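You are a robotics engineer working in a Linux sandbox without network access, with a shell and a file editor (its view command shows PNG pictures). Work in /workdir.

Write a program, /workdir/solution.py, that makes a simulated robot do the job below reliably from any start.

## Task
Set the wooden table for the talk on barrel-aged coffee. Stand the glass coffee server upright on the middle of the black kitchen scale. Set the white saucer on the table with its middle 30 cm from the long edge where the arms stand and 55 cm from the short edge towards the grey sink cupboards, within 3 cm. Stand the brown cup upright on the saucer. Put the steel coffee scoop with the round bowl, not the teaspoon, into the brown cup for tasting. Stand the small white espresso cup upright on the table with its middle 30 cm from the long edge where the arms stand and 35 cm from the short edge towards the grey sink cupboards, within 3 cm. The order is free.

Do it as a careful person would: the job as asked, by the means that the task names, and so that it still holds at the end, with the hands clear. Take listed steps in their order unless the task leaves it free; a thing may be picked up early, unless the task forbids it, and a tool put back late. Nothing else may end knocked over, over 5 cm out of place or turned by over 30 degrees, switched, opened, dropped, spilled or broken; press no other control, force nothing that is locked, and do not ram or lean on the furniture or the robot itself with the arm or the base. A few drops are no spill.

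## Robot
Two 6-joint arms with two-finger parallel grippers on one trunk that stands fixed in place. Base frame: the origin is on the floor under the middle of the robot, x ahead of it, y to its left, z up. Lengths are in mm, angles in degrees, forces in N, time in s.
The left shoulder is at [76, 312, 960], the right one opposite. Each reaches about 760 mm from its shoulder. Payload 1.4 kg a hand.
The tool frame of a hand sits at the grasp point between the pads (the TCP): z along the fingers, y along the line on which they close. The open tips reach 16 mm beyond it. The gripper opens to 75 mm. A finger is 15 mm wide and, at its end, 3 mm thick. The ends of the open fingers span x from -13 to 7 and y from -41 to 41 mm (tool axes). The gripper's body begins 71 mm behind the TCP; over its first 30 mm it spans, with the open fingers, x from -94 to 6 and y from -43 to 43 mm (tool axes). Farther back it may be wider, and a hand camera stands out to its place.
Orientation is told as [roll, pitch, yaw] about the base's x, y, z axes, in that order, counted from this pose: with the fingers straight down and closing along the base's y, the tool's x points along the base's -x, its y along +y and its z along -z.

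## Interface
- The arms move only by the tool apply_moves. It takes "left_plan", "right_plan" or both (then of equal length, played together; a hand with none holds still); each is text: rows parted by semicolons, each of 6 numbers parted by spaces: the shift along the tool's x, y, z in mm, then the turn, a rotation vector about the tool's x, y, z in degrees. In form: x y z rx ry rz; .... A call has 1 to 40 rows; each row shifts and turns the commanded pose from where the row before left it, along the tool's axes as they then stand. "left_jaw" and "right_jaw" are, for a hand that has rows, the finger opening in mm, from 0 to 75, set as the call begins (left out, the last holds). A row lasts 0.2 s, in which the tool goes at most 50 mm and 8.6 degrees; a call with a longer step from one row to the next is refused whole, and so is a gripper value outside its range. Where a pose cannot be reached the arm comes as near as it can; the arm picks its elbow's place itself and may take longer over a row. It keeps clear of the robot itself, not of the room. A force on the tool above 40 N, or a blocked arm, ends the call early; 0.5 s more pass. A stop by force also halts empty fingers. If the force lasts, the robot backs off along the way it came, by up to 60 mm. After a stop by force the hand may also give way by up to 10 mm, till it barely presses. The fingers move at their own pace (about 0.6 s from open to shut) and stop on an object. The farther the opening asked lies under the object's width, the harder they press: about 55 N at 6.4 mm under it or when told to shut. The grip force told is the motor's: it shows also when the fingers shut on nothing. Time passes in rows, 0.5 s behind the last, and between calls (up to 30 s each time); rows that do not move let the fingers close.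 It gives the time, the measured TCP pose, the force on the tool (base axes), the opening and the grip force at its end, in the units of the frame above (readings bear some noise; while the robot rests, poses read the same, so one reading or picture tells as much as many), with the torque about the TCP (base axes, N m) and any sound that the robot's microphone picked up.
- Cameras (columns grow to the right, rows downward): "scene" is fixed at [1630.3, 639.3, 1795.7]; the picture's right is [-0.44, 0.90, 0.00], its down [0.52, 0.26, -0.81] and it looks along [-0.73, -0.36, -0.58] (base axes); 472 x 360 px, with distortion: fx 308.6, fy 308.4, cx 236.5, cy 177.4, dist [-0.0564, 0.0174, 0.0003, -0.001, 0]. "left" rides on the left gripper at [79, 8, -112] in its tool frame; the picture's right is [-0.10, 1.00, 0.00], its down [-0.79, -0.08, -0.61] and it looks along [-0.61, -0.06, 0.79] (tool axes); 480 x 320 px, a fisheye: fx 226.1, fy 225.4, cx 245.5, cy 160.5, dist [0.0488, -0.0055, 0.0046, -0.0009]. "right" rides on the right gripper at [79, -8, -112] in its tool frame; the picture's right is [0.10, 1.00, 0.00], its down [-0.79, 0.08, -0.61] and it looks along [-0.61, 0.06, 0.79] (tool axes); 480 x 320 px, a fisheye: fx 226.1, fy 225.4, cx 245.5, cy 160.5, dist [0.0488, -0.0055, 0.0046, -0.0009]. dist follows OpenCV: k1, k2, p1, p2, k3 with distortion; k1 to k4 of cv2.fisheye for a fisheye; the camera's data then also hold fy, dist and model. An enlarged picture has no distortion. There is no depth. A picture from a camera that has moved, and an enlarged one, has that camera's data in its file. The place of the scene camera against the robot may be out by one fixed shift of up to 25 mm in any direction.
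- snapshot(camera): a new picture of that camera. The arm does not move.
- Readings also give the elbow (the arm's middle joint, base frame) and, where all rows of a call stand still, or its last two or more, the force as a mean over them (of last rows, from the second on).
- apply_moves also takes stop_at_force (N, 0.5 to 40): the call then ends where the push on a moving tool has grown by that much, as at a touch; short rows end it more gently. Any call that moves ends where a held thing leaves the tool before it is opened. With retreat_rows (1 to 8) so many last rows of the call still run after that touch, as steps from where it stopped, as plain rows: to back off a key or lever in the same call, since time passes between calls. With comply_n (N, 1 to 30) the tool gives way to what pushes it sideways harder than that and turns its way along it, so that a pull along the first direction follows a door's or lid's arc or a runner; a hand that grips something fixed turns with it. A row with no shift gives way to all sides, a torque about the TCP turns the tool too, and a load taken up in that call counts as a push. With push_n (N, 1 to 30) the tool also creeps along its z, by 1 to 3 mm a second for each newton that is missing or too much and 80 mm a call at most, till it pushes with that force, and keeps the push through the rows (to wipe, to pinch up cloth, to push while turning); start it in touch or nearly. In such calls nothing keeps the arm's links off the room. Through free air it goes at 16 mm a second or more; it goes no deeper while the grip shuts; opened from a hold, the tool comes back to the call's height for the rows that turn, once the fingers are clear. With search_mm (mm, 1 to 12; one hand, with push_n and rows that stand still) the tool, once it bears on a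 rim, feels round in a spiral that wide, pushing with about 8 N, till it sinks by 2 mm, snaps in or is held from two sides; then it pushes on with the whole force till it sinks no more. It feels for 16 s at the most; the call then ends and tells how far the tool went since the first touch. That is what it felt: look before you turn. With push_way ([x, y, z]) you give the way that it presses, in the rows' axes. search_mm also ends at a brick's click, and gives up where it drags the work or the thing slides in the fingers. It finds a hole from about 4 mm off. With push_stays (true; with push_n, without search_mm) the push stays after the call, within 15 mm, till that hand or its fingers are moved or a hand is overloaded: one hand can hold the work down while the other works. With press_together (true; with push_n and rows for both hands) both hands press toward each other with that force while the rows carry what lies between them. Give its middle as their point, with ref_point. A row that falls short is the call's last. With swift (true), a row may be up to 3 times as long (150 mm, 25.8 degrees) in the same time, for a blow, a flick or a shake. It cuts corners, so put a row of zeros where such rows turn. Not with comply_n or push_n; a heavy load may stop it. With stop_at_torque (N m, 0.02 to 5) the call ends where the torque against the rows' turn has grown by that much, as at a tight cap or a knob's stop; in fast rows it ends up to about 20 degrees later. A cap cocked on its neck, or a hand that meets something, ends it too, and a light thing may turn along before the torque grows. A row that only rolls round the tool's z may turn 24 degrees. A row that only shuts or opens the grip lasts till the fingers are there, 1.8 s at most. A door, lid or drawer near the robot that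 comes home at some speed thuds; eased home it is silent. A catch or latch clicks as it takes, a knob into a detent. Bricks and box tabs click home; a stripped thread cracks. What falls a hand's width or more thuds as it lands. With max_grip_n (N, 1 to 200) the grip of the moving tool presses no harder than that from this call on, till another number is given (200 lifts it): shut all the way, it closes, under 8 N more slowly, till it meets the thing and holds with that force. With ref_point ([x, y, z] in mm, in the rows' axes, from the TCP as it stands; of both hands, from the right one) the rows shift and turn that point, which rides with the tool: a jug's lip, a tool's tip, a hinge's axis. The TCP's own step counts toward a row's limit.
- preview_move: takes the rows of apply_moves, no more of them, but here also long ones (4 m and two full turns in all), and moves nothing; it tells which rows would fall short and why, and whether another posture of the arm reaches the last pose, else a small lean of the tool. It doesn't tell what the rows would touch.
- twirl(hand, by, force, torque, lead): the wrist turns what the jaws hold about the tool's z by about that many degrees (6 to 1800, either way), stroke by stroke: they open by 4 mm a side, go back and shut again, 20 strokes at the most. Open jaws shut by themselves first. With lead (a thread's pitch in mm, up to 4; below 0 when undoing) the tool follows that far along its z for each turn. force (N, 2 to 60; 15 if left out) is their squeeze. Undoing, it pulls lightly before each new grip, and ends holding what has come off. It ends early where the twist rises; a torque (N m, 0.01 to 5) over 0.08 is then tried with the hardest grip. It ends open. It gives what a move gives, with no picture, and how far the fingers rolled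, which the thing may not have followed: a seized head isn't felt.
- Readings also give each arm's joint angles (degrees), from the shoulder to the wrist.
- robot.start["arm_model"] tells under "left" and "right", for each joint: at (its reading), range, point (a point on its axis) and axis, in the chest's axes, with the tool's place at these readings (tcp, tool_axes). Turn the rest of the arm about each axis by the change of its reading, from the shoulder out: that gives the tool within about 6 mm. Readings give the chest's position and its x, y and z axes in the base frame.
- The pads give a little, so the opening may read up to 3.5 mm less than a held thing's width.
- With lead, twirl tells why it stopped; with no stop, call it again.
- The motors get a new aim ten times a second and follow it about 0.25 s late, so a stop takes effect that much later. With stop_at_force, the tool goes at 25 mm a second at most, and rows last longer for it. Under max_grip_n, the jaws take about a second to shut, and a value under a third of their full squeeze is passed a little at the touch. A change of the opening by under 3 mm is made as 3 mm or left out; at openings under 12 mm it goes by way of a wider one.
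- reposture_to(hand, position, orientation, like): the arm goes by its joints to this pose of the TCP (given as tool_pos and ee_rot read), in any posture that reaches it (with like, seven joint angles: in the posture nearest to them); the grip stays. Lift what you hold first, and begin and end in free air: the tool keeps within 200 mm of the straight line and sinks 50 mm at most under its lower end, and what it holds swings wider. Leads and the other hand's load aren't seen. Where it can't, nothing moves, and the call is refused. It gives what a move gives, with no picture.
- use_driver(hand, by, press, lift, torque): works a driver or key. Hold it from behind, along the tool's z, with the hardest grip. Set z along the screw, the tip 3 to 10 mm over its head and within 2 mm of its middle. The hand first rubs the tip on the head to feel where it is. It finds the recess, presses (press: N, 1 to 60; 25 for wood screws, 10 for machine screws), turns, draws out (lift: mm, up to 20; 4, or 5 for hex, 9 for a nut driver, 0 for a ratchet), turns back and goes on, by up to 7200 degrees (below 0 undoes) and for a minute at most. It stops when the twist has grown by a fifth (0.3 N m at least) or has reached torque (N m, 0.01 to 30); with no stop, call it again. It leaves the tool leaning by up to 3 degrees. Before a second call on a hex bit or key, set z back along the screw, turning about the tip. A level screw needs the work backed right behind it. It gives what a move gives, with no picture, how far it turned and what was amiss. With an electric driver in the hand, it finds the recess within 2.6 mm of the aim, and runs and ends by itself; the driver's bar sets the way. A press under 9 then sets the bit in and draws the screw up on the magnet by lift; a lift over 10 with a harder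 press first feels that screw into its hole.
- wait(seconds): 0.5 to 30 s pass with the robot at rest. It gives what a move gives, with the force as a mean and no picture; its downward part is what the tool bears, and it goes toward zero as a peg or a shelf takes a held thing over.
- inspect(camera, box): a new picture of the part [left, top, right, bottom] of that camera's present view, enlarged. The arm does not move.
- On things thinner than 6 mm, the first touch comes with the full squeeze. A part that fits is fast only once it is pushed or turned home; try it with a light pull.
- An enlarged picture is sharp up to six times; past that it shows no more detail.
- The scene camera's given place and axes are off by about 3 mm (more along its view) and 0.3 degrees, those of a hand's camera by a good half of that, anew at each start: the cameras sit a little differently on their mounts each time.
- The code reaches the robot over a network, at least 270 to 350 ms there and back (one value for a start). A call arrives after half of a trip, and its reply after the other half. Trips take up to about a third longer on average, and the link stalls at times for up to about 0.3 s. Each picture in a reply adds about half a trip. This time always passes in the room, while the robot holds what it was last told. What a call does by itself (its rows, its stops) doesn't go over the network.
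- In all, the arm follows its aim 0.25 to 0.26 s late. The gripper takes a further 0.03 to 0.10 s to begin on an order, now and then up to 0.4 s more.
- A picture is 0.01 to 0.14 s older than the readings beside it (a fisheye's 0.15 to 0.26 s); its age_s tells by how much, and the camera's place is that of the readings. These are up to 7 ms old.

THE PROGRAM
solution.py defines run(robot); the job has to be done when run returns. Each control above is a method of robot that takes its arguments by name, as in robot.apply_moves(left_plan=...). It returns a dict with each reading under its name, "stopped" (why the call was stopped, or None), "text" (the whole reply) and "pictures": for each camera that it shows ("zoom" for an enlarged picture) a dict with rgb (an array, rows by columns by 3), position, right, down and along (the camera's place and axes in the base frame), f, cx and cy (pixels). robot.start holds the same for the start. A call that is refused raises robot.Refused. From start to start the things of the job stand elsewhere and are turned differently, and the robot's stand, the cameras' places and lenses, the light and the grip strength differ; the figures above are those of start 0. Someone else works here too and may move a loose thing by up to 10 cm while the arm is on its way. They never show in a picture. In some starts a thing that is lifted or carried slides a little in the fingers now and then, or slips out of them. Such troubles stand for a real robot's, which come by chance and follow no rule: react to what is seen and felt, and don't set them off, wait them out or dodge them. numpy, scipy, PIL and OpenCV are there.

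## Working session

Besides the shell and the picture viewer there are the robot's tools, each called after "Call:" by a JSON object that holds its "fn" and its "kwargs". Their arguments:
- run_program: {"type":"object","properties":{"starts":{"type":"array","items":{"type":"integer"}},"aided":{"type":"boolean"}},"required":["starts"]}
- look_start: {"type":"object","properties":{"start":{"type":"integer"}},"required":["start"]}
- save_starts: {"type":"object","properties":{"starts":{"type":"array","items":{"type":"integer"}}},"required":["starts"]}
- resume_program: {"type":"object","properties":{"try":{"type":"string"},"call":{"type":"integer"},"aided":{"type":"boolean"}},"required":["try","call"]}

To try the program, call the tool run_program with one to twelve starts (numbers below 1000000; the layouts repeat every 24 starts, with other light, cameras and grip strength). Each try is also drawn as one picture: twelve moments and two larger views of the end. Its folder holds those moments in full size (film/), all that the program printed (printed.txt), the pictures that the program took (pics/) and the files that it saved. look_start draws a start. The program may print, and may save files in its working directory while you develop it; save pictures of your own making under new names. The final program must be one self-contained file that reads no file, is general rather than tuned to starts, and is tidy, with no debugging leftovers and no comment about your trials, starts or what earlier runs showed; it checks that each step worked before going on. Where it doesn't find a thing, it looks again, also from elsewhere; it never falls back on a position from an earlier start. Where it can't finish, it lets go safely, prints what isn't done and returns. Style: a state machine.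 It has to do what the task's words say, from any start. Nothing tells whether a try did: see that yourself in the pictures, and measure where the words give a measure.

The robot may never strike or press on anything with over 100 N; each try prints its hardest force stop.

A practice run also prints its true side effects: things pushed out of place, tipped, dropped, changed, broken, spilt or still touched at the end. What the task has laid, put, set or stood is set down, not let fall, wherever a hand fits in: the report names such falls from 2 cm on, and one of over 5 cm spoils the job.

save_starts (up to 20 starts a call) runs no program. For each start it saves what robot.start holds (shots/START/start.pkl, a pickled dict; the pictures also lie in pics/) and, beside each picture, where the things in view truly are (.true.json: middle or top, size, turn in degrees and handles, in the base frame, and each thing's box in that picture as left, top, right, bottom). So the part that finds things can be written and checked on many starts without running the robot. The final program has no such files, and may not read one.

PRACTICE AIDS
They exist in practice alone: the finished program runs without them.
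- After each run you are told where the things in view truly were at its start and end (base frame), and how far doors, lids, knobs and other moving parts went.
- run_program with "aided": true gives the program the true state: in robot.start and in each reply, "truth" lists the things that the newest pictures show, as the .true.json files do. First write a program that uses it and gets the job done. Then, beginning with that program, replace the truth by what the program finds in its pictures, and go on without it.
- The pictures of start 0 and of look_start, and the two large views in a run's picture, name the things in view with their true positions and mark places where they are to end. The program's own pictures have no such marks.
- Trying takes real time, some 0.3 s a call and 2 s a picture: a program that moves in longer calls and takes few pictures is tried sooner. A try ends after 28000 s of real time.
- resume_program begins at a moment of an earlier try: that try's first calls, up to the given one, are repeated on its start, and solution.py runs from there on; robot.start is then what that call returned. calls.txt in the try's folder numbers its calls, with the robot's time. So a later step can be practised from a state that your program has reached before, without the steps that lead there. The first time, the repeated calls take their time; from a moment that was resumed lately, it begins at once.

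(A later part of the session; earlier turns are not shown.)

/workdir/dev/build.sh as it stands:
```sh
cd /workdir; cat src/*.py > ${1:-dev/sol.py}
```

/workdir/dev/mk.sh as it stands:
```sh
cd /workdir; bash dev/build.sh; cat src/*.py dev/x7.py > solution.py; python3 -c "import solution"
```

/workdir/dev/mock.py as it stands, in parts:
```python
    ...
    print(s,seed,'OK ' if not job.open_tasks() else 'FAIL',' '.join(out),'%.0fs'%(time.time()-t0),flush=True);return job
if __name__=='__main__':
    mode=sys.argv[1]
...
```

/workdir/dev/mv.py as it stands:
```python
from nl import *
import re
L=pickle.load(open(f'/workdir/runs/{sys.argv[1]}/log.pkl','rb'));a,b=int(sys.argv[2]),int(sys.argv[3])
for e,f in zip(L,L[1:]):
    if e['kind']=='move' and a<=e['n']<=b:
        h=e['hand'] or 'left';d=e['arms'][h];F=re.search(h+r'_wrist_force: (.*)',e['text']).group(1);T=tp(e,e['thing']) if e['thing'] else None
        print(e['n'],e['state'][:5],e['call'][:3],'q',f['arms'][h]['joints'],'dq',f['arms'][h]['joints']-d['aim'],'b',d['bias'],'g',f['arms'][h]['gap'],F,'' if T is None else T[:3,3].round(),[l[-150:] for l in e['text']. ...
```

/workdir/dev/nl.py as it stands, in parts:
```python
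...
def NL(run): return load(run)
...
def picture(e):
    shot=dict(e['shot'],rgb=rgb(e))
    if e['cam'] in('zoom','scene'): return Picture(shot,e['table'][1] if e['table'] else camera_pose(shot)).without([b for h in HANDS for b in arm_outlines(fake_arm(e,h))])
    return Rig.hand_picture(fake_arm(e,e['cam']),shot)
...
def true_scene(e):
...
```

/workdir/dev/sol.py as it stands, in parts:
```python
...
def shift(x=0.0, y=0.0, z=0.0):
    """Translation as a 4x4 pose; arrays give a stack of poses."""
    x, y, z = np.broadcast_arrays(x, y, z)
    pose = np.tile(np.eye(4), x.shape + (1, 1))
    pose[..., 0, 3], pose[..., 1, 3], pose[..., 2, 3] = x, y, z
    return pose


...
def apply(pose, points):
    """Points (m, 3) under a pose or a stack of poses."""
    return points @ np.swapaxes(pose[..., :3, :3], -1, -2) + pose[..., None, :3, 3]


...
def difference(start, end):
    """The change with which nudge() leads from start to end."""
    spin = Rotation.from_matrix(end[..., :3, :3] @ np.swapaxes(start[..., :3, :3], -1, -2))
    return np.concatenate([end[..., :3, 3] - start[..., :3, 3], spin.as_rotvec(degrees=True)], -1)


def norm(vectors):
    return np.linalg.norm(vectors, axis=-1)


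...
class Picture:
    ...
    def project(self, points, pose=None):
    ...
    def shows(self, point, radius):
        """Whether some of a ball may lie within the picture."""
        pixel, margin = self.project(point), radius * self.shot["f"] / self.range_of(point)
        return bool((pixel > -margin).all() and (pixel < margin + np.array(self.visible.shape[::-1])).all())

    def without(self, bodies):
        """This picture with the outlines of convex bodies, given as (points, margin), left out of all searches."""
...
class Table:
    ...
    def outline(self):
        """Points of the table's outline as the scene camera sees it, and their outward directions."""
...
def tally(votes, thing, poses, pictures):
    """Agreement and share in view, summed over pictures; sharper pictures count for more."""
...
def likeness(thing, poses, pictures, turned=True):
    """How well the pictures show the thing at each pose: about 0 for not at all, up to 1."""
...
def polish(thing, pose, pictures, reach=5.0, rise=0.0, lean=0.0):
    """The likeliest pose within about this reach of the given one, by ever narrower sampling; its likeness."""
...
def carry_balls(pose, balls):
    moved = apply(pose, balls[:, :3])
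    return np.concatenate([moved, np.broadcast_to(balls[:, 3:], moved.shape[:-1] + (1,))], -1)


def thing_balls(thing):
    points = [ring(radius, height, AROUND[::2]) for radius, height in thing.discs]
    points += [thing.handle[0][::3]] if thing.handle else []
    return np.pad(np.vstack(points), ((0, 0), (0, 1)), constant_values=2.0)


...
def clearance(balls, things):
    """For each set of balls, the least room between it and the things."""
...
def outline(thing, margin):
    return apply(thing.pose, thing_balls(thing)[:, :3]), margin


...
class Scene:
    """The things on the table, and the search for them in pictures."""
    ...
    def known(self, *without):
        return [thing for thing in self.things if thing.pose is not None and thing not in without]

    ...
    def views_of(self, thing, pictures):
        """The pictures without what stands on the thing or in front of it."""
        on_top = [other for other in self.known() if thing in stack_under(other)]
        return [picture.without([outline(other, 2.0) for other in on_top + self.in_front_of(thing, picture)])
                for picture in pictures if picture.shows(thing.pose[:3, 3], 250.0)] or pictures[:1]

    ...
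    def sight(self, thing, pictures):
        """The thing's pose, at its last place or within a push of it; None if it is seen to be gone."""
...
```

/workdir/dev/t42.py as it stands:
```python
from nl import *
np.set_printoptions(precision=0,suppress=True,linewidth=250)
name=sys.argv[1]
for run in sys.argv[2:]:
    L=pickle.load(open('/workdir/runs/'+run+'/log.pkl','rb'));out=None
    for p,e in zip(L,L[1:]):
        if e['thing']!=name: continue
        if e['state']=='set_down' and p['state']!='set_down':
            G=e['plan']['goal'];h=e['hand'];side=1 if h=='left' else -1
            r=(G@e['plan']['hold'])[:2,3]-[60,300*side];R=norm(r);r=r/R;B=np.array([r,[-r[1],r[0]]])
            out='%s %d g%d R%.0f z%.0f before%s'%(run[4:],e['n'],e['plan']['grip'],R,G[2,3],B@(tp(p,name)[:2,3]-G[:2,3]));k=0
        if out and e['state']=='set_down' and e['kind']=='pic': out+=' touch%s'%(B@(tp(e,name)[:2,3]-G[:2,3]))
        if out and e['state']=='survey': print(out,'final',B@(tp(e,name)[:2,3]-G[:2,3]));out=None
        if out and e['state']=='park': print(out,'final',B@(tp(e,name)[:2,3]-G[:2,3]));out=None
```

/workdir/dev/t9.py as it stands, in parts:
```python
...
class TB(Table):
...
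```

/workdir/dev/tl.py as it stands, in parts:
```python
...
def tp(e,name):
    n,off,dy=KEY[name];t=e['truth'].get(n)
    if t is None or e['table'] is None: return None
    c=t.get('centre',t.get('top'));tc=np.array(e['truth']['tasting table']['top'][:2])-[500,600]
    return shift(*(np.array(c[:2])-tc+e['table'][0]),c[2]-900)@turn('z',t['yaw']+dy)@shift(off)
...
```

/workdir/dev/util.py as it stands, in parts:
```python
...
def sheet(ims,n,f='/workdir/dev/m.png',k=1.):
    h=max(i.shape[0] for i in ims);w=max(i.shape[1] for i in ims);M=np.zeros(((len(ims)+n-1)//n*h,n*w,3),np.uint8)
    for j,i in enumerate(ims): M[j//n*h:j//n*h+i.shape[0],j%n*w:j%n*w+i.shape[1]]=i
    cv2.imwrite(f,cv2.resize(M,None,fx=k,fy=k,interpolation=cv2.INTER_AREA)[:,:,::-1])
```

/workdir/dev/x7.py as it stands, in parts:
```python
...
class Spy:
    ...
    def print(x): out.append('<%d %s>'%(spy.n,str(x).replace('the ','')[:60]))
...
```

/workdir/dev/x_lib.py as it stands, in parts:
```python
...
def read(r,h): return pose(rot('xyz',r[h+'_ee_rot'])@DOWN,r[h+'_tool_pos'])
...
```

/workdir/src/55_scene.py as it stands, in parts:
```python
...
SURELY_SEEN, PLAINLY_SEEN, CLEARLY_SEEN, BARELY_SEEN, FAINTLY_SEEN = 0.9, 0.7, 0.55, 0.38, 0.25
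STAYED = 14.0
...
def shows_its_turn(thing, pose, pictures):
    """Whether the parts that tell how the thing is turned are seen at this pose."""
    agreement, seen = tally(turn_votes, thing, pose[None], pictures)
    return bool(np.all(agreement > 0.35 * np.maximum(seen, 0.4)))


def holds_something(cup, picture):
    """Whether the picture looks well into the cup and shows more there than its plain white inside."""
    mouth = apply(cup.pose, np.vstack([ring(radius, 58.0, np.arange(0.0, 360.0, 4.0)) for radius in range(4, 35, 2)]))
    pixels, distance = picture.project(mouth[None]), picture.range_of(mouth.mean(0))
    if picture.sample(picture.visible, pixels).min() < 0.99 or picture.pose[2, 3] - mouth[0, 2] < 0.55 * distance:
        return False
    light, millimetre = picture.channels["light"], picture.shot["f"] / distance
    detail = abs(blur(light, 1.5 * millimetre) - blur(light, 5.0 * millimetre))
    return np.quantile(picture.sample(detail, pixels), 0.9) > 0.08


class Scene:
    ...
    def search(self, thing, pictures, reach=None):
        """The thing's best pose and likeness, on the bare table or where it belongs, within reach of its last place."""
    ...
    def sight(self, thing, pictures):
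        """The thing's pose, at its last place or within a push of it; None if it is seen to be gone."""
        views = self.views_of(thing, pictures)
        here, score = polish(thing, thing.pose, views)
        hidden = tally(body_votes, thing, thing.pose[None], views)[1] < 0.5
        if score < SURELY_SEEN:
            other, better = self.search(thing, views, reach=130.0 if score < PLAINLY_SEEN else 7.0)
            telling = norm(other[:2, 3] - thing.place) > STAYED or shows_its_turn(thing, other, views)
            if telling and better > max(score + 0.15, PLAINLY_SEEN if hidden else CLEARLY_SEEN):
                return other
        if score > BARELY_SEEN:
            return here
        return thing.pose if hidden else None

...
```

```bash
cd /workdir/dev; sed -i "s/        if e\['thing'\]!=name: continue/        if e['thing']!=name and not out: continue/" t42.py; for t in server "brown cup" saucer "espresso cup"; do echo $t; python3 t42.py "$t" $(cd ../runs; ls -d 015*); done
```

```text
server
start26 111 g10 R332 z0 before[ 3. 17.] final [ 6. 12.]
start26 184 g7 R568 z18 before[3. 2.] touch[6. 2.] final [-21.   8.]
start26 401 g9 R576 z18 before[-2. -0.] touch[7. 0.] final [7. 4.]
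start27 108 g6 R477 z0 before[ 6. -7.] touch[ 6. -7.] touch[ 6. -6.] touch[2. 2.] final [2. 1.]
start27 172 g19 R651 z18 before[ 7. -4.] touch[ 8. -4.] final [ 4. -4.]
start28 115 g19 R521 z18 before[-3.  5.] touch[-5.  3.] final [-6.  1.]
start29 116 g9 R611 z18 before[-7. -2.] touch[-3. -3.] final [-3. -4.]
start30 125 g11 R570 z0 before[5. 6.] final [2. 6.]
start30 195 g11 R657 z18 before[ 4. -0.] touch[8. 1.] touch[-2.  2.] final [-2.  2.]
start31 123 g15 R587 z0 before[ 14. -13.] final [  5. -15.]
start31 196 g19 R668 z18 before[3. 1.] touch[10.  1.] final [-10.  -2.]
start31 454 g17 R655 z0 before[6. 2.] final [6. 0.]
start31 514 g19 R654 z0 before[15. -3.] final [-19. -13.]
start31 577 g18 R601 z0 before[10. -1.] final [10. -4.]
start31 648 g20 R601 z18 before[-2.  3.] final [0. 1.]
start31 717 g20 R617 z0 before[-0.  2.] final [6. 1.]
start31 777 g15 R637 z18 before[ 15. -14.] final [ 17. -13.]
start31 837 g21 R675 z18 before[11. -4.] touch[17. -3.] touch[-2. -3.] final [-5. -4.]
start38 126 g9 R627 z18 before[-3. -0.] touch[ 1. -0.] final [0. 1.]
start39 116 g11 R515 z18 before[-2. -2.] touch[-0. -2.] final [-0. -2.]
start40 116 g19 R455 z0 before[-3. -2.] touch[-6. -3.] final [-7. -4.]
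start40 171 g19 R599 z0 before[1. 0.] final [-4. -1.]
start40 239 g19 R599 z0 before[-0. -1.] final [-2. -3.]
start40 333 g19 R610 z18 before[-0. -4.] touch[-3. -4.] final [-2. -5.]
start40 737 g19 R585 z18 before[11.  0.] touch[13. -2.] touch[ 4. -8.] final [ -2. -10.]
start40 910 g19 R619 z18 before[ 1. -4.] touch[ 3. -4.] final [ 2. -4.]
start41 251 g13 R568 z18 before[-7. -5.] touch[ 2. -6.] final [-1. -5.]
start42 177 g6 R388 z0 before[ 2. -9.] touch[ 2. -9.] touch[ 2. -7.] final [ 0. -6.]
start42 235 g11 R580 z18 before[-3. -6.] touch[ 4. -5.] touch[-8.  3.] final [-8.  5.]
start43 126 g19 R520 z18 before[-5. -2.] touch[ 1. -1.] final [ 1. -1.]
brown cup
start26 312 g134 R520 z6 before[-0.  2.] touch[6. 2.] final [6. 2.]
start27 270 g155 R650 z6 before[ 2. -5.] touch[ 7. -4.] final [ 8. -5.]
start28 208 g76 R619 z6 before[3. 1.] touch[11.  0.] touch[ 0. -0.] final [ 1. -1.]
start29 207 g137 R636 z6 before[2. 1.] touch[6. 1.] final [7. 2.]
start30 302 g161 R652 z6 before[4. 2.] touch[13.  1.] touch[-0.  6.] final [3. 7.]
start31 291 g11 R613 z6 before[-1. -6.] touch[ 4. -4.] final [ 6. -6.]
start38 273 g11 R635 z6 before[ 3. -5.] touch[12. -5.] touch[-2. -7.] final [-0. -7.]
start39 248 g165 R559 z6 before[ 0. -1.] touch[ 7. -1.] final [ 7. -1.]
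start40 475 g94 R405 z0 before[ 3. -5.] final [12. -4.]
start40 533 g94 R468 z0 before[4. 1.] final [6. 0.]
start40 603 g94 R467 z0 before[ 1. -6.] final [ 3. -6.]
start40 691 g106 R606 z6 before[ 5. -3.] touch[14. -3.] touch[-7. -3.] final [-6. -3.]
start41 186 g44 R521 z6 before[ 0. -5.] touch[ 6. -3.] final [ 9. -4.]
start42 348 g170 R514 z6 before[ 1. -3.] touch[ 7. -4.] final [ 8. -4.]
start43 217 g117 R558 z6 before[ 1. -7.] touch[ 3. -6.] final [ 4. -7.]
saucer
start26 256 g0 R508 z0 before[ 7. -0.] touch[10.  1.] touch[-4.  0.] final [-5.  1.]
start27 214 g87 R599 z0 before[ 6. -4.] touch[ 5. -4.] touch[0. 0.] final [-1.  1.]
start28 153 g93 R638 z0 before[ 2. -4.] touch[ 6. -5.] touch[-2.  5.] final [-3.  5.]
start29 155 g2 R597 z0 before[3. 1.] touch[8. 0.] touch[-5. -3.] final [-5. -2.]
start30 245 g89 R593 z0 before[ 2. -0.] touch[ 2. -0.] touch[-3.  6.] final [-3.  7.]
start31 245 g4 R595 z0 before[ 4. -6.] touch[ 2. -5.] final [ 2. -5.]
start38 173 g89 R439 z0 before[ 1. -4.] touch[ 2. -4.] final [ 1. -4.]
start38 223 g5 R607 z0 before[ 4. -3.] touch[ 9. -3.] touch[-2. -4.] final [-3. -4.]
start39 201 g92 R531 z0 before[5. 3.] touch[6. 4.] final [5. 5.]
start40 374 g94 R653 z0 before[ 1. -0.] final [ 3. -1.]
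start40 426 g93 R632 z0 before[4. 1.] touch[6. 0.] touch[-1. -3.] final [-4. -4.]
start41 128 g9 R523 z0 before[5. 3.] touch[6. 3.] touch[ 0. -3.] final [ 0. -3.]
start42 289 g90 R506 z0 before[ 5. -2.] touch[ 9. -0.] touch[-6. -4.] final [-8. -3.]
start43 169 g88 R631 z0 before[0. 0.] touch[0. 0.] final [-1. -1.]
espresso cup
start26 68 g3 R593 z0 before[ 3. -4.] touch[ 5. -4.] final [ 6. -4.]
start27 70 g21 R593 z0 before[ 3. -6.] touch[ 6. -5.] final [ 6. -4.]
start28 61 g8 R559 z0 before[ 3. -1.] touch[ 3. -1.] final [ 4. -0.]
start29 58 g147 R578 z0 before[ 3. -3.] touch[ 8. -2.] touch[-3. -1.] final [-2. -2.]
start30 63 g171 R582 z0 before[3. 0.] touch[2. 1.] final [3. 0.]
start31 75 g107 R643 z0 before[ 3. -3.] touch[ 6. -2.] final [ 6. -1.]
start38 65 g136 R619 z0 before[6. 2.] touch[11.  2.] touch[-1. -4.] final [-0. -5.]
start39 63 g146 R529 z0 before[ 5. -3.] touch[ 6. -2.] final [ 8. -3.]
start40 63 g57 R568 z0 before[ 6. -5.] touch[ 8. -4.] touch[-0. -2.] final [-0. -1.]
start41 76 g3 R571 z0 before[ 1. -0.] touch[ 7. -1.] final [ 8. -2.]
start42 79 g9 R579 z0 before[ 2. -5.] touch[ 6. -5.] touch[-4. -3.] final [-3. -2.]
start43 64 g2 R508 z0 before[ 2. -3.] touch[ 1. -3.] final [ 3. -3.]
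```

```bash
cd /workdir/dev; cat > t43.py <<'E'
from nl import *
np.set_printoptions(precision=1,suppress=True,linewidth=250)
def scene_at(e):
    r=type('R',(),{})();r.table=TB(e['table'][0]);sc=Scene(r)
    for t in sc.things: t.pose=e['poses'][t.name]
    for t in sc.things: t.rests_on=t.belongs_on if e['rests'][t.name] else None
    return sc
if __name__=='__main__':
  ims=[]
  for spec in sys.argv[1:]:
    run,n=spec.split(':');L=NL(run);e=[e for e in L if e['n']==int(n) and e['kind']=='pic'][0]
    sc=scene_at(e);held=[t for t in sc.things if t.name==e['thing'] and e['holding']]
    p=picture(e).without([outline(h,14.) for h in held])
    im=(255*(p.shot['rgb']/255.)**.55).astype(np.uint8);im=(im*(0.6+0.4*p.visible[...,None])).astype(np.uint8)
    for t in sc.known(*held):
        if (t.upright or not t.rests_on) and p.shows(t.pose[:3,3],100.):
            views=sc.views_of(t,[p]);here,score=polish(t,t.pose,views);seen=tally(body_votes,t,t.pose[None],views)[1]
            pose=sc.sight(t,[p]);T=tp(e,t.name)
            print(spec,t.name,'score %.2f seen %.2f'%(score,seen[0]),None if pose is None else (pose-t.pose)[:3,3],'true',(T-t.pose)[:2,3], '' if pose is None else likeness(t,pose[None],views))
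            for P,c in((t.pose,(0,255,0)),(pose,(255,0,0))):
                if P is not None:
                    for u,v in p.project(apply(P,thing_balls(t)[:,:3])): cv2.circle(im,(int(u),int(v)),1,c,-1)
    im=cv2.resize(im,(520,420));cv2.putText(im,spec,(3,14),0,.5,(0,255,0),1);ims.append(im)
  sheet(ims,3)
E
python3 t43.py 015_start40:162 015_start40:229 015_start40:272 015_start40:368 015_start40:469 015_start30:116
```

```text
015_start40:162 scale score 0.88 seen 0.29 [3.3 0.8 0. ] true [ 0.4 -0.7] [0.9]
015_start40:162 saucer score 0.93 seen 0.95 [ 0.  -0.2 -0. ] true [ 0.2 -3.9] [0.9]
015_start40:162 brown cup score 0.46 seen 0.23 [ 0.8  2.2 -0. ] true [ 1.  -0.9] [0.5]
015_start40:162 espresso cup score 0.00 seen 0.00 [0. 0. 0.] true [-0.3 -2.9] [0.]
015_start40:162 scoop score 0.34 seen 0.00 [-34.2 -46.   -0. ] true [-0.8  2.1] [0.7]
015_start40:229 scale score 0.58 seen 0.17 [30.8 -6.2  0. ] true [ 0.9 -0.6] [0.8]
015_start40:229 saucer score 0.93 seen 0.95 [-0.1 -0.2 -0. ] true [ 0.2 -3.9] [0.9]
015_start40:229 brown cup score 0.16 seen 0.04 [0. 0. 0.] true [ 1.5 -1.9] [0.]
015_start40:229 espresso cup score 0.00 seen 0.00 [0. 0. 0.] true [-0.4 -2.5] [0.]
015_start40:229 scoop score 1.01 seen 0.42 [-0.3 -6.3  0. ] true [ 2.1 -1.1] [1.]
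015_start40:272 scale score 0.79 seen 0.38 [-22.    1.2  -0. ] true [-24.9  -0.3] [1.1]
015_start40:272 saucer score 0.93 seen 0.77 [-0.7 -0.1  0. ] true [ 0.1 -3.8] [0.9]
015_start40:272 brown cup score 0.86 seen 1.00 [ 0.4  0.3 -0. ] true [ 1.1 -1. ] [0.9]
015_start40:272 server score 0.68 seen 1.00 [ 0.7  0.5 -0. ] true [-0.  -0.4] [0.7]
015_start40:272 espresso cup score 0.62 seen 0.27 [-0.2  1.4 -0. ] true [-0.2 -2.1] [0.6]
015_start40:272 scoop score 0.86 seen 0.47 [ 0.3 -0.9  0. ] true [ 0.8 -1.7] [0.9]
015_start40:368 scale score 0.61 seen 0.16 [24.6  0.5  0. ] true [ 1.  -1.5] [0.8]
015_start40:368 brown cup score 0.63 seen 0.35 [1.3 0.9 0. ] true [ 1.  -0.9] [0.6]
015_start40:368 server score 0.72 seen 0.80 [-0.7  2.3 -0. ] true [ 0.7 -0.3] [0.7]
015_start40:368 espresso cup score 0.89 seen 0.94 [-0.4 -0.5  0. ] true [-0.4 -2.7] [0.9]
015_start40:368 scoop score 0.34 seen 0.00 [0. 0. 0.] true [-0.9  1.9] [0.3]
015_start40:469 scale score 0.49 seen 0.15 [-14.    0.4   0. ] true [-23.5  -1.5] [0.5]
015_start40:469 saucer score 0.91 seen 0.65 [-1.1 -0.   0. ] true [ 0.2 -3.9] [0.9]
015_start40:469 server score 0.33 seen 0.25 [0. 0. 0.] true [0.7 0.2] [0.3]
015_start40:469 espresso cup score 0.90 seen 0.97 [-0.2 -0.1 -0. ] true [-0.4 -2.7] [0.9]
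015_start40:469 scoop score 1.02 seen 0.65 [-0.5 -1.1  0. ] true [-0.8  2. ] [1.]
015_start30:116 scale score 0.64 seen 0.22 [32.3 -2.9 -0. ] true [1.8 1.6] [0.8]
015_start30:116 saucer score 0.88 seen 0.56 [-0.  -0.1 -0. ] true [1.7 1.9] [0.9]
015_start30:116 brown cup score 0.02 seen 0.01 [0. 0. 0.] true [1.  0.3] [0.]
015_start30:116 espresso cup score 0.00 seen 0.00 [0. 0. 0.] true [ 1.6 -0.4] [0.]
015_start30:116 scoop score 0.96 seen 0.31 [-2.3  3.4 -0. ] true [-0.7 -2.5] [1.]
```

View /workdir/dev/m.png

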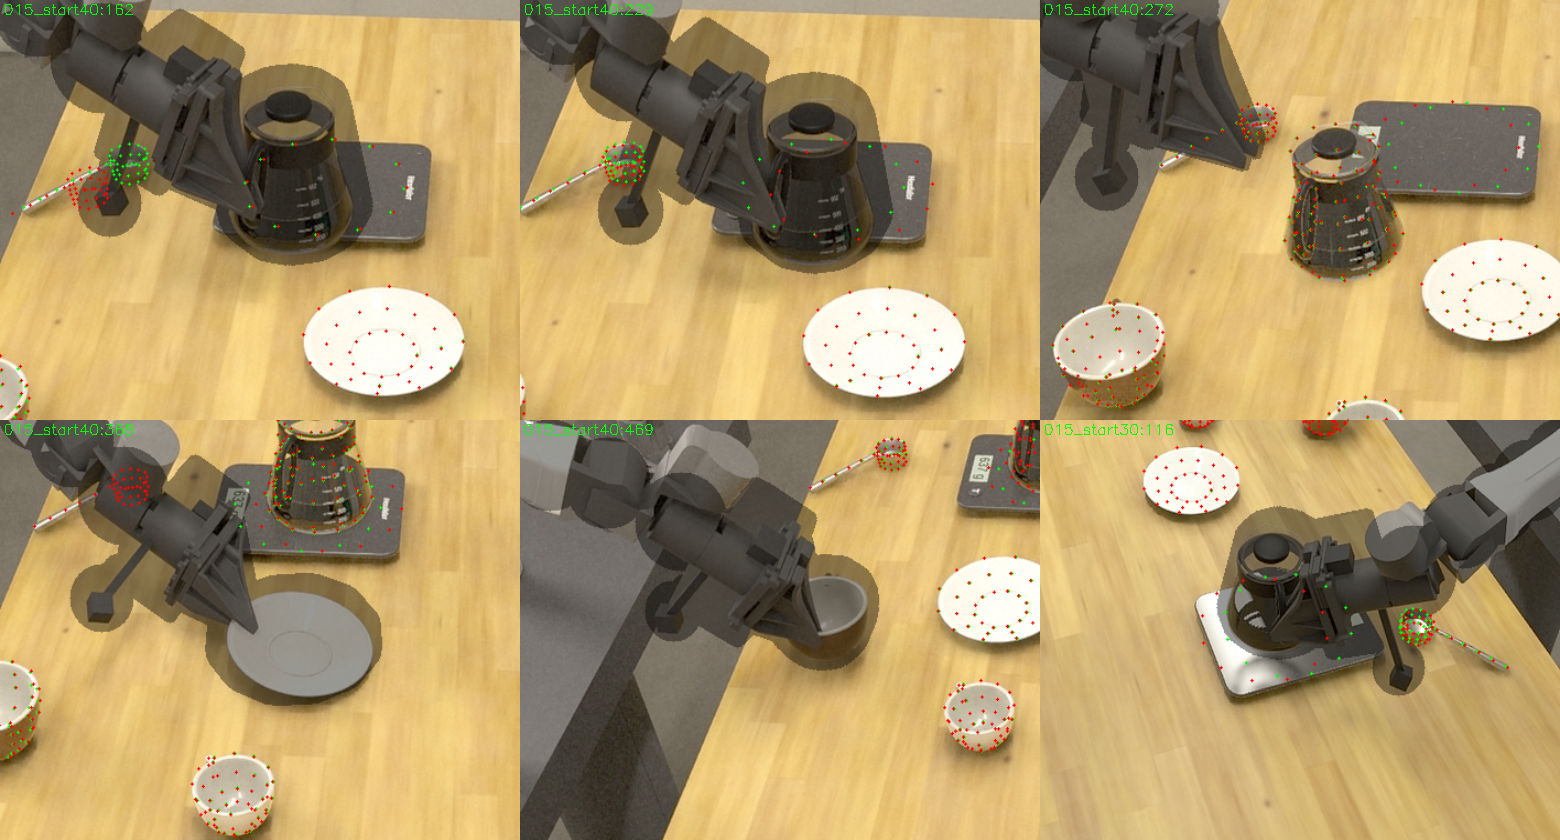

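```bash
cd /workdir; cp -r src src_old3; python3 - <<'E'
import re
p='src/55_scene.py';s=open(p).read()
s=s.replace('''def holds_something(cup, picture):''','''def agreement_in_view(thing, pose, pictures):
    """How well those parts of the thing that are in view agree with this pose."""
    agreement, seen = np.array(tally(body_votes, thing, pose[None], pictures))[:, 0]
    if thing.handle or thing.faces:
        agreement, seen = np.array(tally(turn_votes, thing, pose[None], pictures))[:, 0] + [agreement, seen]
    return agreement / (seen + 0.03)


def holds_something(cup, picture):''')
s=s.replace('''        if score < SURELY_SEEN:
            other, better = self.search(thing, views, reach=130.0 if score < PLAINLY_SEEN else 7.0)
            telling = norm(other[:2, 3] - thing.place) > STAYED or shows_its_turn(thing, other, views)
''','''        if score < SURELY_SEEN or thing.faces:
            other, better = self.search(thing, views, reach=130.0 if score < PLAINLY_SEEN else 40.0)
            if norm(other[:2, 3] - thing.place) > STAYED:
                telling = agreement_in_view(thing, other, views) > agreement_in_view(thing, here, views) + 0.1
            else:
                telling = shows_its_turn(thing, other, views)
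''')
open(p,'w').write(s)
E
bash dev/mk.sh; cd dev; cat > t44.py <<'E'
from t43 import *
import time
rng=np.random.default_rng(0);res=[]
mode=sys.argv[1]
for run in sys.argv[2:]:
    L=NL(run)
    for e in L:
        if e['kind']!='pic' or e['cam']!='zoom' or e['state'] not in('watch','approach'): continue
        if mode=='move' and rng.random()>.35: continue
        sc=scene_at(e);held=[t for t in sc.things if t.name==e['thing'] and e['holding']]
        ts=true_scene(e)
        for t,u in zip(sc.things,ts.things):
            if t not in held and t.pose is not None and u.pose is not None and (t.upright or not t.rests_on) and norm(t.place-u.place)>8: t.pose=u.pose
        p=picture(e).without([outline(h,14.) for h in held])
        for t in sc.known(*held):
            if not((t.upright or not t.rests_on) and p.shows(t.pose[:3,3],100.)): continue
            T=t.pose;seen=tally(body_votes,t,T[None],sc.views_of(t,[p]))[1][0]
            if mode=='move':
                if any(o.rests_on is t for o in sc.things) or t.rests_on: continue
                a=rng.uniform(0,7);d=rng.uniform(30,100);t.pose=shift(d*np.cos(a),d*np.sin(a))@T
                if clearance(carry_balls(t.pose,thing_balls(t)),sc.known(t))<0: t.pose=T;continue
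            B=t.pose;pose=sc.sight(t,[p]);t.pose=T
            alarm=pose is None or norm(pose[:2,3]-B[:2,3])>STAYED
            if mode=='move':
                print('R',t.name,'seen %.2f'%seen,int(alarm),'gone' if pose is None else '%.0f'%norm(pose[:2,3]-T[:2,3]),flush=True)
            else:
                res.append(alarm)
                if alarm: print(run,e['n'],t.name,'seen %.2f'%seen,None if pose is None else (pose-T)[:3,3],flush=True)
print(len(res),sum(res))
E
(time python3 t44.py still 015_start{26,27,28,29,30,31} > o1.txt 2>&1) 2>&1 | grep real & python3 t44.py still 015_start{38,39,40,41,42,43} > o2.txt 2>&1; wait; cat o1.txt o2.txt
```

```text
real	1m46.528s
1059 0
1190 0
```

```bash
cd /workdir/dev; (python3 t44.py move 015_start{26,27,28,29,30,31} > o1.txt 2>&1) & python3 t44.py move 015_start{38,39,40,41,42,43} > o2.txt 2>&1; wait; cat o1.txt o2.txt | python3 -c "
import sys,collections
C=collections.defaultdict(lambda:[0,0,0,0])
for l in sys.stdin:
    if not l.startswith('R '): continue
    w=l.split();name=w[1];seen=float(w[-3]);al=int(w[-2]);k=(name,min(3,int(seen*4)))
    C[k][0]+=1;C[k][1]+=al;C[k][2]+=al and w[-1]!='gone' and float(w[-1])<10;C[k][3]+=al and w[-1]!='gone' and float(w[-1])>=10
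for k in sorted(C): print(k,C[k])
"
```

```text
('brown', 0) [21, 3, 1, 0]
('brown', 1) [8, 5, 4, 0]
('brown', 2) [19, 19, 19, 0]
('brown', 3) [22, 22, 22, 0]
('espresso', 0) [24, 1, 0, 0]
('espresso', 1) [13, 11, 11, 0]
('espresso', 2) [22, 20, 20, 0]
('espresso', 3) [38, 36, 36, 0]
('saucer', 0) [5, 0, 0, 0]
('saucer', 1) [18, 15, 15, 0]
('saucer', 2) [19, 19, 19, 0]
('saucer', 3) [23, 23, 23, 0]
('scale', 0) [7, 1, 1, 0]
('scale', 1) [10, 10, 10, 0]
('scale', 2) [11, 11, 10, 1]
('scale', 3) [1, 1, 1, 0]
('scoop', 0) [36, 1, 0, 0]
('scoop', 1) [21, 15, 15, 0]
('scoop', 2) [23, 21, 21, 0]
('scoop', 3) [10, 10, 9, 1]
('server', 0) [5, 1, 1, 0]
('server', 1) [7, 1, 1, 0]
('server', 2) [4, 4, 4, 0]
('server', 3) [6, 6, 6, 0]
```

```bash
cd /workdir/dev; python3 mv.py 015_start40 512 536 | cut -c1-250; python3 mv.py 015_start39 138 152 | cut -c1-250;  python3 mv.py 015_start42 112 128 | cut -c1-300; python3 mv.py 015_start26 328 348 | cut -c1-250
```

```text
514 grasp app q [13.4  2.7 28.5 11.  -6.9 15.8] dq [ 0.1  0.1 -0.4  0.5 -0.   0.3] b [ 0.2  0.3  0.5 -0.2  0.   0.1] g 34.3 [2.2, 1.4, 0.6] [ 469. -162.   29.] []
517 grasp app q [13.4  2.7 28.5 10.7 -6.8 15.9] dq [ 0.1  0.1 -0.4  0.2  0.1  0.4] b [ 0.2  0.3  0.5 -0.2  0.   0.1] g 5.1 [-0.3, 1.5, 1.5] [ 472. -161.   29.] []
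518 grasp app q [13.4  2.7 28.5 10.7 -6.8 15.9] dq [ 0.1  0.1 -0.4  0.2  0.1  0.4] b [ 0.2  0.3  0.5 -0.2  0.   0.1] g 5.1 [-0.3, 0.6, 1.2] [ 472. -161.   29.] []
519 lift app q [13.2  2.6 28.5 10.3 -6.5 16. ] dq [-0.1  0.  -0.4 -0.2  0.4  0.5] b [ 0.2  0.3  0.5 -0.2  0.   0.1] g 5.1 [0.8, 0.5, 0.5] [ 473. -162.   29.] []
520 lift app q [13.4  2.6 27.6 12.5 -6.7 16.2] dq [-0.2  0.8  1.  -1.1  0.9  0.1] b [ 0.2  0.3  0.5 -0.2  0.   0.1] g 5.1 [-0.4, 0.3, -3.5] [ 470. -163.   30.] []
521 lift app q [13.7  2.2 26.9 13.6 -8.1 16.2] dq [ 0.1  0.4  0.3 -0.  -0.5  0.1] b [ 0.3 -0.4 -0.3  0.7 -0.7  0. ] g 5.1 [0.2, -0.8, -4.7] [ 470. -166.   33.] []
524 watch app q [13.8  2.1 26.4 14.  -8.  16.2] dq [ 0.2  0.3 -0.2  0.4 -0.4  0.1] b [ 0.2 -0.7 -0.6  0.7 -0.2 -0. ] g 5.1 [1.2, 0.8, -2.7] [ 471. -165.   37.] []
525 carry app q [ 16.2  15.4   7.   19.2 -10.   18.5] dq [-0.2 -1.  -0.5  0.6  0.3 -0.2] b [ 0.2 -0.7 -0.6  0.7 -0.2 -0. ] g 3.0 [-5.3, -1.7, -4.7] [ 532. -130.   48.] []
526 lift app q [ 16.2  15.4   7.   19.2 -10.   18.5] dq [-0.2 -1.  -0.5  0.6  0.3 -0.2] b [ 0.2 -0.7 -0.6  0.7 -0.2 -0. ] g 3.0 [-3.6, -2.1, -4.7] [ 532. -129.   48.] []
527 lift app q [ 16.3  15.7   7.3  18.3 -10.1  18.5] dq [-0.1 -1.  -1.7  1.6  0.2 -0.2] b [ 0.2 -0.7 -0.6  0.7 -0.2 -0. ] g 3.0 [0.5, -0.1, 0.4] [ 534. -128.   46.] []
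528 lift app q [ 16.3  16.2   9.4  16.  -10.4  18.6] dq [-0.1 -0.5  0.4 -0.7 -0.1 -0.1] b [ 0.3  0.1  0.8 -0.5 -0.4  0.1] g 3.0 [-1.9, -1.0, -0.7] [ 533. -129.   32.] []
529 watch app q [ 16.4  16.3   9.4  16.  -10.4  18.5] dq [ 0.  -0.4  0.4 -0.7 -0.1 -0.2] b [ 0.4  0.6  0.5  0.  -0.4  0.1] g 3.0 [-2.4, -1.0, -0.2] [ 533. -129.   32.] []
530 carry app q [ 16.1  14.3  13.   12.9 -10.3  18.5] dq [ 0.2  0.9 -0.3 -2.8 -0.5  0.3] b [ 0.4  0.6  0.5  0.  -0.4  0.1] g 3.0 [6.3, 1.5, 1.2] [ 529. -131.   32.] []
531 watch app q [16.  13.4 13.5 14.3 -9.8 18.4] dq [ 0.1 -0.   0.2 -1.4 -0.   0.2] b [ 0.2 -0.2  0.7  2.2  0.  -0.1] g 3.0 [5.9, 2.4, 0.2] [ 522. -132.   32.] []
532 watch app q [15.9 13.3 13.5 14.6 -9.8 18.4] dq [ 0.  -0.1  0.2 -1.1 -0.   0.2] b [ 0.1 -0.1  0.6  3.3  0.1 -0.3] g 3.0 [2.7, 1.1, -1.5] [ 521. -132.   32.] []
533 set_d app q [16.  13.4 15.2 10.8 -9.7 18.4] dq [ 0.1 -1.2 -1.6 -0.2  0.1  0.2] b [ 0.1 -0.1  0.6  3.3  0.1 -0.3] g 3.0 [1.7, 0.8, 4.5] [ 526. -130.   32.] []
534 set_d app q [15.9 13.2 15.8 10.3 -9.5 18.3] dq [ 0.  -1.4 -1.  -0.7  0.3  0.1] b [ 0.1 -0.1  0.6  3.3  0.1 -0.3] g 3.0 [1.1, 1.7, 3.4] [ 526. -130.   32.] []
535 let_g app q [15.9 13.6 16.4 13.5 -9.6 18.4] dq [ 0.  -1.  -0.4  2.5  0.2  0.2] b [ 0.1 -0.1  0.6  3.3  0.1 -0.3] g 34.0 [-0.6, -0.1, 1.3] [ 524. -129.   29.] []
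536 let_g app q [15.9 13.6 16.4 13.6 -9.6 18.4] dq [ 0.  -1.  -0.4  2.6  0.2  0.2] b [ 0.1 -0.1  0.6  3.3  0.1 -0.3] g 34.0 [0.2, 1.2, 2.4] [ 524. -129.   29.] []
138 grasp app q [ -7.2  33.9  14.8 -17.1   0.2 -86.4] dq [ 0.1  0.1  0.1 -0.3 -0.1  0.1] b [-0.3  0.9 -0.7  0.3  0.1 -0.4] g 26.4 [-4.8, 1.0, 1.2] [675. 176.  10.] []
141 grasp app q [ -7.2  33.9  14.7 -17.4   0.1 -86.4] dq [ 0.1  0.1  0.  -0.6 -0.2  0.1] b [-0.3  0.9 -0.7  0.3  0.1 -0.4] g 1.9 [-4.3, 1.3, 1.3] [678. 176.  12.] []
142 grasp app q [ -7.2  33.9  14.7 -17.4   0.1 -86.4] dq [ 0.1  0.1  0.  -0.6 -0.2  0.1] b [-0.3  0.9 -0.7  0.3  0.1 -0.4] g 1.9 [-4.9, 0.8, 1.4] [678. 176.  12.] []
143 lift app q [ -7.1  33.9  14.6 -17.7   0.1 -86.5] dq [ 0.2  0.1 -0.1 -0.9 -0.2  0. ] b [-0.3  0.9 -0.7  0.3  0.1 -0.4] g 1.7 [-2.9, 0.9, 0.7] [679. 176.  13.] []
144 lift app q [ -7.3  33.7  13.5 -15.4   0.1 -86.6] dq [ 0.   1.5  0.  -1.4 -0.2 -0.1] b [-0.3  0.9 -0.7  0.3  0.1 -0.4] g 1.7 [-0.5, -0.2, -4.7] [679. 175.  13.] []
145 lift app q [ -7.2  32.9  13.3 -13.4   0.1 -86.5] dq [ 0.1  0.7 -0.2  0.6 -0.2  0. ] b [-0.3 -0.3 -0.7  1.5  0.3 -0.3] g 1.7 [0.6, 0.4, -4.5] [676. 176.  14.] []
147 watch app q [ -7.3  32.1  13.3 -13.    0.3 -86.5] dq [ 0.  -0.1 -0.2  1.  -0.   0. ] b [-0.4 -0.8 -0.6  1.   0.5 -0.3] g 1.9 [2.3, 0.5, -2.3] [676. 176.  20.] []
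148 carry app q [ -3.2  38.5  -2.7   7.3 -41.9 -57.5] dq [-0.5 -1.6  0.4  0.6  0.7 -0.7] b [-0.4 -0.8 -0.6  1.   0.5 -0.3] g 0.9 [-8.7, -0.3, -1.0] [613.  75.  28.] []
149 let_g app q [ -3.2  38.4  -3.2   6.8 -42.2 -57.5] dq [-0.5 -1.7 -0.1  0.1  0.4 -0.7] b [-0.4 -0.8 -0.6  1.   0.5 -0.3] g 27.0 [-3.3, -0.6, -1.1] [613.  76.  16.] []
150 let_g app q [ -3.2  38.4  -3.2   6.8 -42.3 -57.5] dq [-0.5 -1.7 -0.1  0.1  0.3 -0.7] b [-0.4 -0.8 -0.6  1.   0.5 -0.3] g 27.0 [-3.7, 0.6, -0.9] [613.  76.  16.] []
151 let_g app q [ -3.2  38.4  -3.2   6.8 -42.3 -57.5] dq [-0.5 -1.7 -0.1  0.1  0.3 -0.7] b [-0.4 -0.8 -0.6  1.   0.5 -0.3] g 27.0 [-3.9, -0.6, -1.0] [613.  76.  16.] []
152 let_g app q [  0.5  34.    2.2   6.9 -46.  -54.4] dq [-0.7 -0.6 -1.4 -1.2 -0.5 -1.2] b [-0.4 -0.8 -0.6  1.   0.5 -0.3] g 27.0 [5.9, -0.1, -2.3] [612.  78.  10.] []
114 grasp app q [  0.7  15.8 -13.4  55.8   0.5  -2.1] dq [ 0.1  0.1  0.   0.  -0.1  0. ] b [-0.2  0.7 -0.5 -0.   0.2 -0.1] g 25.6 [-4.0, -0.9, -2.0] [431. 300.  60.] []
115 grasp app q [  0.7  20.9 -11.8  48.7   0.5  -2.1] dq [ 0.1  0.1 -0.8  0.4 -0.1  0. ] b [-0.2  0.7 -0.5 -0.   0.2 -0.1] g 25.6 [-0.7, 0.2, 1.5] [431. 300.  60.] []
116 grasp app q [  0.7  20.8 -10.8  48.1   0.6  -2.1] dq [ 0.1 -0.   0.2 -0.2 -0.   0. ] b [-0.3  0.6  0.1 -0.3  0.3 -0.2] g 25.6 [-3.2, 0.3, -0.1] [431. 300.  60.] []
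119 grasp app q [  0.6  20.9 -10.8  48.1   0.5  -2.2] dq [-0.   0.1  0.2 -0.2 -0.1 -0.1] b [-0.3  0.6  0.1 -0.3  0.3 -0.2] g 8.6 [-2.2, 0.7, -0.3] [431. 301.  60.] []
120 grasp app q [  0.6  20.9 -10.8  48.1   0.5  -2.2] dq [-0.   0.1  0.2 -0.2 -0.1 -0.1] b [-0.3  0.6  0.1 -0.3  0.3 -0.2] g 8.6 [-2.5, -0.1, 0.2] [431. 301.  60.] []
122 carry app q [  1.   20.   -9.2  45.7   6.7 -12.7] dq [ -2.8   3.   -2.5  -7.5 -13.4  21. ] b [-0.3  0.6  0.1 -0.3  0.3 -0.2] g 0.0 [-0.2, -0.4, -0.8] [429. 298.  60.] ['stopped in row 8 (left hand): the held thing left the tool; the commanded pose is now the measured one']
123 carry rep q [  0.9  20.   -9.2  45.7   6.7 -12.7] dq [-0.1  0.   0.   0.   0.   0. ] b [0. 0. 0. 0. 0. 0.] g 0.0 [-0.8, 0.4, -0.7] [429. 298.  60.] []
124 let_g app q [  0.9  20.   -9.2  45.7   6.7 -12.7] dq [-0.1  0.   0.   0.   0.   0. ] b [0. 0. 0. 0. 0. 0.] g 26.0 [-1.9, -0.3, -1.4] [429. 298.  60.] []
125 let_g app q [  0.9  20.   -9.2  45.7   6.7 -12.7] dq [-0.1  0.   0.   0.   0.   0. ] b [0. 0. 0. 0. 0. 0.] g 26.0 [-1.0, -1.4, 0.0] [429. 298.  60.] []
126 let_g app q [  0.9  20.   -9.2  45.7   6.7 -12.7] dq [-0.1 -0.   0.   0.   0.   0. ] b [0. 0. 0. 0. 0. 0.] g 26.0 [-0.7, -0.8, -1.1] [429. 298.  60.] []
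127 let_g app q [  0.5  15.6 -10.8  52.7   6.7 -13. ] dq [ 0.2  1.   0.2 -0.3 -0.4  0.3] b [0. 0. 0. 0. 0. 0.] g 26.0 [0.2, 0.5, -2.5] [429. 298.  60.] []
128 back_ app q [  0.4   8.3 -10.9  53.2   7.  -13.2] dq [ 0.1  0.7  0.1  0.2 -0.1  0.1] b [0. 0. 0. 0. 0. 0.] g 26.0 [5.6, -0.8, 3.8] [429. 298.  60.] []
330 appro app q [14.3  4.5 20.4 -6.  28.5 -7. ] dq [ 0.1 -0.3 -0.2  0.1 -0.3  0.1] b [0. 0. 0. 0. 0. 0.] g 26.3 [1.4, 0.3, 3.0] [615. 487.  78.] []
332 appro app q [14.2 11.2 20.8 -6.5 28.7 -7. ] dq [-0.  -0.6  0.2 -0.4 -0.1  0.1] b [0. 0. 0. 0. 0. 0.] g 26.3 [0.5, 0.4, 1.6] [615. 487.  78.] []
333 appro app q [14.2 11.8 20.8 -6.4 28.8 -7.1] dq [-0.   0.   0.2 -0.3  0.   0. ] b [ 0.   0.4 -0.2  0.3  0.1 -0.1] g 26.3 [-3.5, -0.6, 0.5] [615. 487.  78.] []
336 grasp app q [13.7 11.8 21.1 -6.4 30.7 -7.8] dq [ 0.2  0.1 -0.1 -0.5 -0.2  0.6] b [ 0.   0.4 -0.2  0.3  0.1 -0.1] g 26.3 [0.9, 1.1, 1.6] [615. 487.  78.] []
337 grasp app q [13.5 11.8 21.1 -5.8 30.9 -8.3] dq [-0.   0.1 -0.1  0.1 -0.   0.1] b [-0.1  0.3 -0.1  0.7  0.2 -0.5] g 26.3 [0.0, 0.9, 0.5] [615. 487.  78.] []
338 grasp app q [16.8 20.5 14.7 -7.8 28.3 -7.3] dq [-0.4  0.1  0.5  0.9  0.7 -0.8] b [-0.1  0.3 -0.1  0.7  0.2 -0.5] g 26.3 [-3.9, -1.9, -0.2] [615. 487.  78.] []
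339 grasp app q [17.1 20.5 14.1 -8.6 27.5 -6.5] dq [-0.1  0.1 -0.1  0.1 -0.1 -0. ] b [ 0.2  0.3 -0.5  0.  -0.3  0.1] g 26.3 [0.5, -0.9, 0.6] [615. 487.  78.] []
342 grasp app q [17.1 20.5 14.  -8.5 27.6 -6.7] dq [-0.1  0.1 -0.2  0.2 -0.  -0.2] b [ 0.2  0.3 -0.5  0.  -0.3  0.1] g 0.0 [-4.8, -2.1, 0.5] [620. 492.  78.] []
343 grasp app q [17.1 20.5 14.  -8.5 27.6 -6.7] dq [-0.1  0.1 -0.2  0.2 -0.  -0.2] b [ 0.2  0.3 -0.5  0.  -0.3  0.1] g 0.0 [-4.2, -2.2, 0.6] [620. 492.  78.] []
344 let_g app q [17.2 20.5 13.9 -8.5 27.6 -6.7] dq [ 0.   0.1 -0.3  0.2 -0.  -0.2] b [ 0.2  0.3 -0.5  0.  -0.3  0.1] g 25.9 [-2.2, -1.1, -0.1] [620. 492.  78.] []
345 let_g app q [17.2 20.5 13.9 -8.5 27.6 -6.7] dq [ 0.   0.1 -0.3  0.2 -0.  -0.2] b [ 0.2  0.3 -0.5  0.  -0.3  0.1] g 25.9 [-2.3, -1.3, 0.6] [620. 492.  78.] []
346 let_g app q [17.2 20.5 13.9 -8.5 27.6 -6.7] dq [ 0.   0.1 -0.3  0.2 -0.  -0.2] b [ 0.2  0.3 -0.5  0.  -0.3  0.1] g 25.9 [-2.5, -2.4, -0.2] [620. 492.  78.] []
347 let_g app q [14.  12.8 20.4 -6.7 30.1 -7.8] dq [ 0.5  1.1 -0.8 -0.8 -0.8  0.6] b [ 0.2  0.3 -0.5  0.  -0.3  0.1] g 25.9 [3.9, 1.1, -0.6] [620. 492.  78.] []
348 back_ app q [13.9  5.3 21.2 -6.4 30.4 -8. ] dq [ 0.4  0.6  0.  -0.5 -0.5  0.4] b [0. 0. 0. 0. 0. 0.] g 25.9 [2.6, 1.2, -1.0] [620. 492.  78.] []
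```

```bash
cd /workdir/dev; python3 tl.py 015_start39 | sed -n '/^1[2-5][0-9] /p' | cut -c1-200; python3 tl.py 015_start26 | sed -n '/^\(18\|19\|2[0-2]\|3[0-4]\|39\)[0-9] /p' | cut -c1-200; cat > t45.py <<'E'
from t43 import *
ims=[];run=sys.argv[1];name=sys.argv[2];L=NL(run)
for n in sys.argv[3:]:
    k=[k for k,e in enumerate(L) if e['n']==int(n) and e['kind']=='pic'][0];e=L[k]
    sc=scene_at(e);t=[t for t in sc.things if t.name==name][0];p=picture(e);T=[u for u in true_scene(e).things if u.name==name][0].pose
    views=sc.views_of(t,[p]);P,score=polish(t,t.pose,views,8. if e['state']=='set_down' else 5.)
    print(n,e['state'],'belief-true',difference(T,t.pose),'fit-true',difference(T,P),'%.2f'%score,'true score',likeness(t,T[None],views),'seen',tally(body_votes,t,T[None],views)[1])
    im=(255*(p.shot['rgb']/255.)**.5).astype(np.uint8);im=(im*(0.7+0.3*views[0].visible[...,None])).astype(np.uint8)
    s=2;im=cv2.resize(im,None,fx=s,fy=s,interpolation=cv2.INTER_CUBIC)
    for Q,c in((T,(0,255,0)),(P,(255,0,0))):
        for u,v in p.project(apply(Q,np.vstack([thing_balls(t)[:,:3]]+([t.handle[0]] if t.handle else [])))): cv2.circle(im,(int(s*u),int(s*v)),2,c,-1)
    u,v=(p.project(T[None,:3,3]+[0,0,50])[0]*s).astype(int);h=300
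    im=np.pad(im,((h,h),(h,h),(0,0)))[max(v,0):max(v,0)+2*h,max(u,0):max(u,0)+2*h];im=cv2.resize(im,(500,500));cv2.putText(im,n,(3,14),0,.5,(0,255,0),1);ims.append(im)
sheet(ims,3)
E
python3 t45.py 015_start26 server 186 334 335 340 341
```

```text
131 232 approach saucer left  
141 242 grasp saucer left  sau(678,176,12|0)e[5 2 0 z-0] 
143 244 lift saucer left  sau(679,176,13|0)e[5 1 0 z4] 
145 247 lift saucer left  sau(676,176,14|0)e[2 1 0 z4] 
146 0 watch saucer left  sau(676,176,14|0)e[4 1 0 z8] 
147 249 watch saucer left  sau(676,176,20|0)e[4 1 0 z8] 
148 254 carry saucer left  sau(613,75,28|-40)e[-59 -100 0 z8] 
149 256 let_go saucer left  sau(613,76,16|-41)e[12 -6 0 z0] 
152 260 let_go saucer left  sau(612,78,10|-41)e[11 -4 0 z0] 
155 270 look_around None   
182 321 carry server left  ser(639,491,97|142)e[-13 63 -4 z44] 
183 0 watch server left  ser(639,491,97|142)e[2 2 -1 z42] 
184 324 set_down server left  ser(642,493,79|142)e[5 4 -1 z42] 
186 0 set_down server left  ser(642,493,79|142)e[5 5 -0 z18] 
189 334 set_down server left  ser(623,489,83|142)e[-14 1 -0 z18] 
190 335 set_down server left  ser(621,489,96|142)e[-16 1 -0 z18] 
191 337 set_down server left  ser(616,487,79|142)e[-21 -1 -0 z18] stopped in row 7 (left hand): the arm wa
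208 360 look_around None   ser(615,487,78|142)e[5 1 116 z18] 
300 0 watch brown cup left  bro(447,176,49|-115)e[-1 4 -2 z20] 
303 520 carry brown cup left  bro(486,177,70|-115)e[38 5 -2 z20] 
304 0 watch brown cup left  bro(486,177,70|-115)e[-1 3 -2 z41] 
307 525 carry brown cup left  bro(557,182,71|-115)e[70 8 -2 z41] 
308 0 watch brown cup left  bro(557,182,71|-115)e[-1 3 -2 z41] 
309 527 watch brown cup left  bro(559,182,68|-115)e[1 3 -2 z41] 
310 529 carry brown cup left  bro(595,183,69|-115)e[37 4 -2 z41] 
311 0 watch brown cup left  bro(595,183,69|-115)e[0 3 -2 z38] 
312 533 set_down brown cup left  bro(601,182,36|-115)e[6 2 -2 z38] 
314 0 set_down brown cup left  bro(601,182,36|-115)e[6 1 -2 z6] 
330 560 approach server left  bro(601,182,35|-115)e[1 0 0 z6] 
342 572 grasp server left  ser(620,492,78|132)e[9 5 -17 z18] 
390 668 grasp server left  ser(623,488,81|129)e[7 -2 -8 z18] 
392 670 lift server left  ser(623,488,81|129)e[1 -3 -7 z27] 
393 672 lift server left  ser(620,491,83|130)e[-2 0 -6 z27] 
394 673 lift server left  ser(617,491,84|130)e[-5 0 -6 z27] 
395 0 watch server left  ser(617,491,84|130)e[0 1 -7 z35] 
397 677 carry server left  ser(633,491,101|129)e[16 1 -8 z35] 
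398 0 watch server left  ser(633,491,101|129)e[-0 1 -7 z51] 
399 679 watch server left  ser(634,489,89|128)e[2 -1 -8 z51] 
186 set_down belief-true [-4.6 -4.8 -1.   0.   0.   0.5] fit-true [15.3 -1.6 -1.  -0.  -0.   1.5] 0.59 true score [0.4] seen [0.4]
334 grasp belief-true [-4.1 -0.9 -0.   0.   0.   6.8] fit-true [-3.2 -0.4 -0.   0.   0.   7. ] 0.61 true score [0.5] seen [0.5]
335 grasp belief-true [-4.1 -0.9 -0.   0.   0.   6.8] fit-true [-11.6  -3.7  -0.    0.    0.   12. ] 0.65 true score [0.3] seen [0.9]
340 grasp belief-true [-4.1 -0.9 -0.   0.   0.   6.8] fit-true [-3.5 -0.7 -0.   0.   0.   6.8] 0.52 true score [0.4] seen [0.4]
341 grasp belief-true [-4.1 -0.9 -0.   0.   0.   6.8] fit-true [-7.8 -0.4 -0.   0.   0.   3.5] 0.49 true score [0.3] seen [0.8]
```

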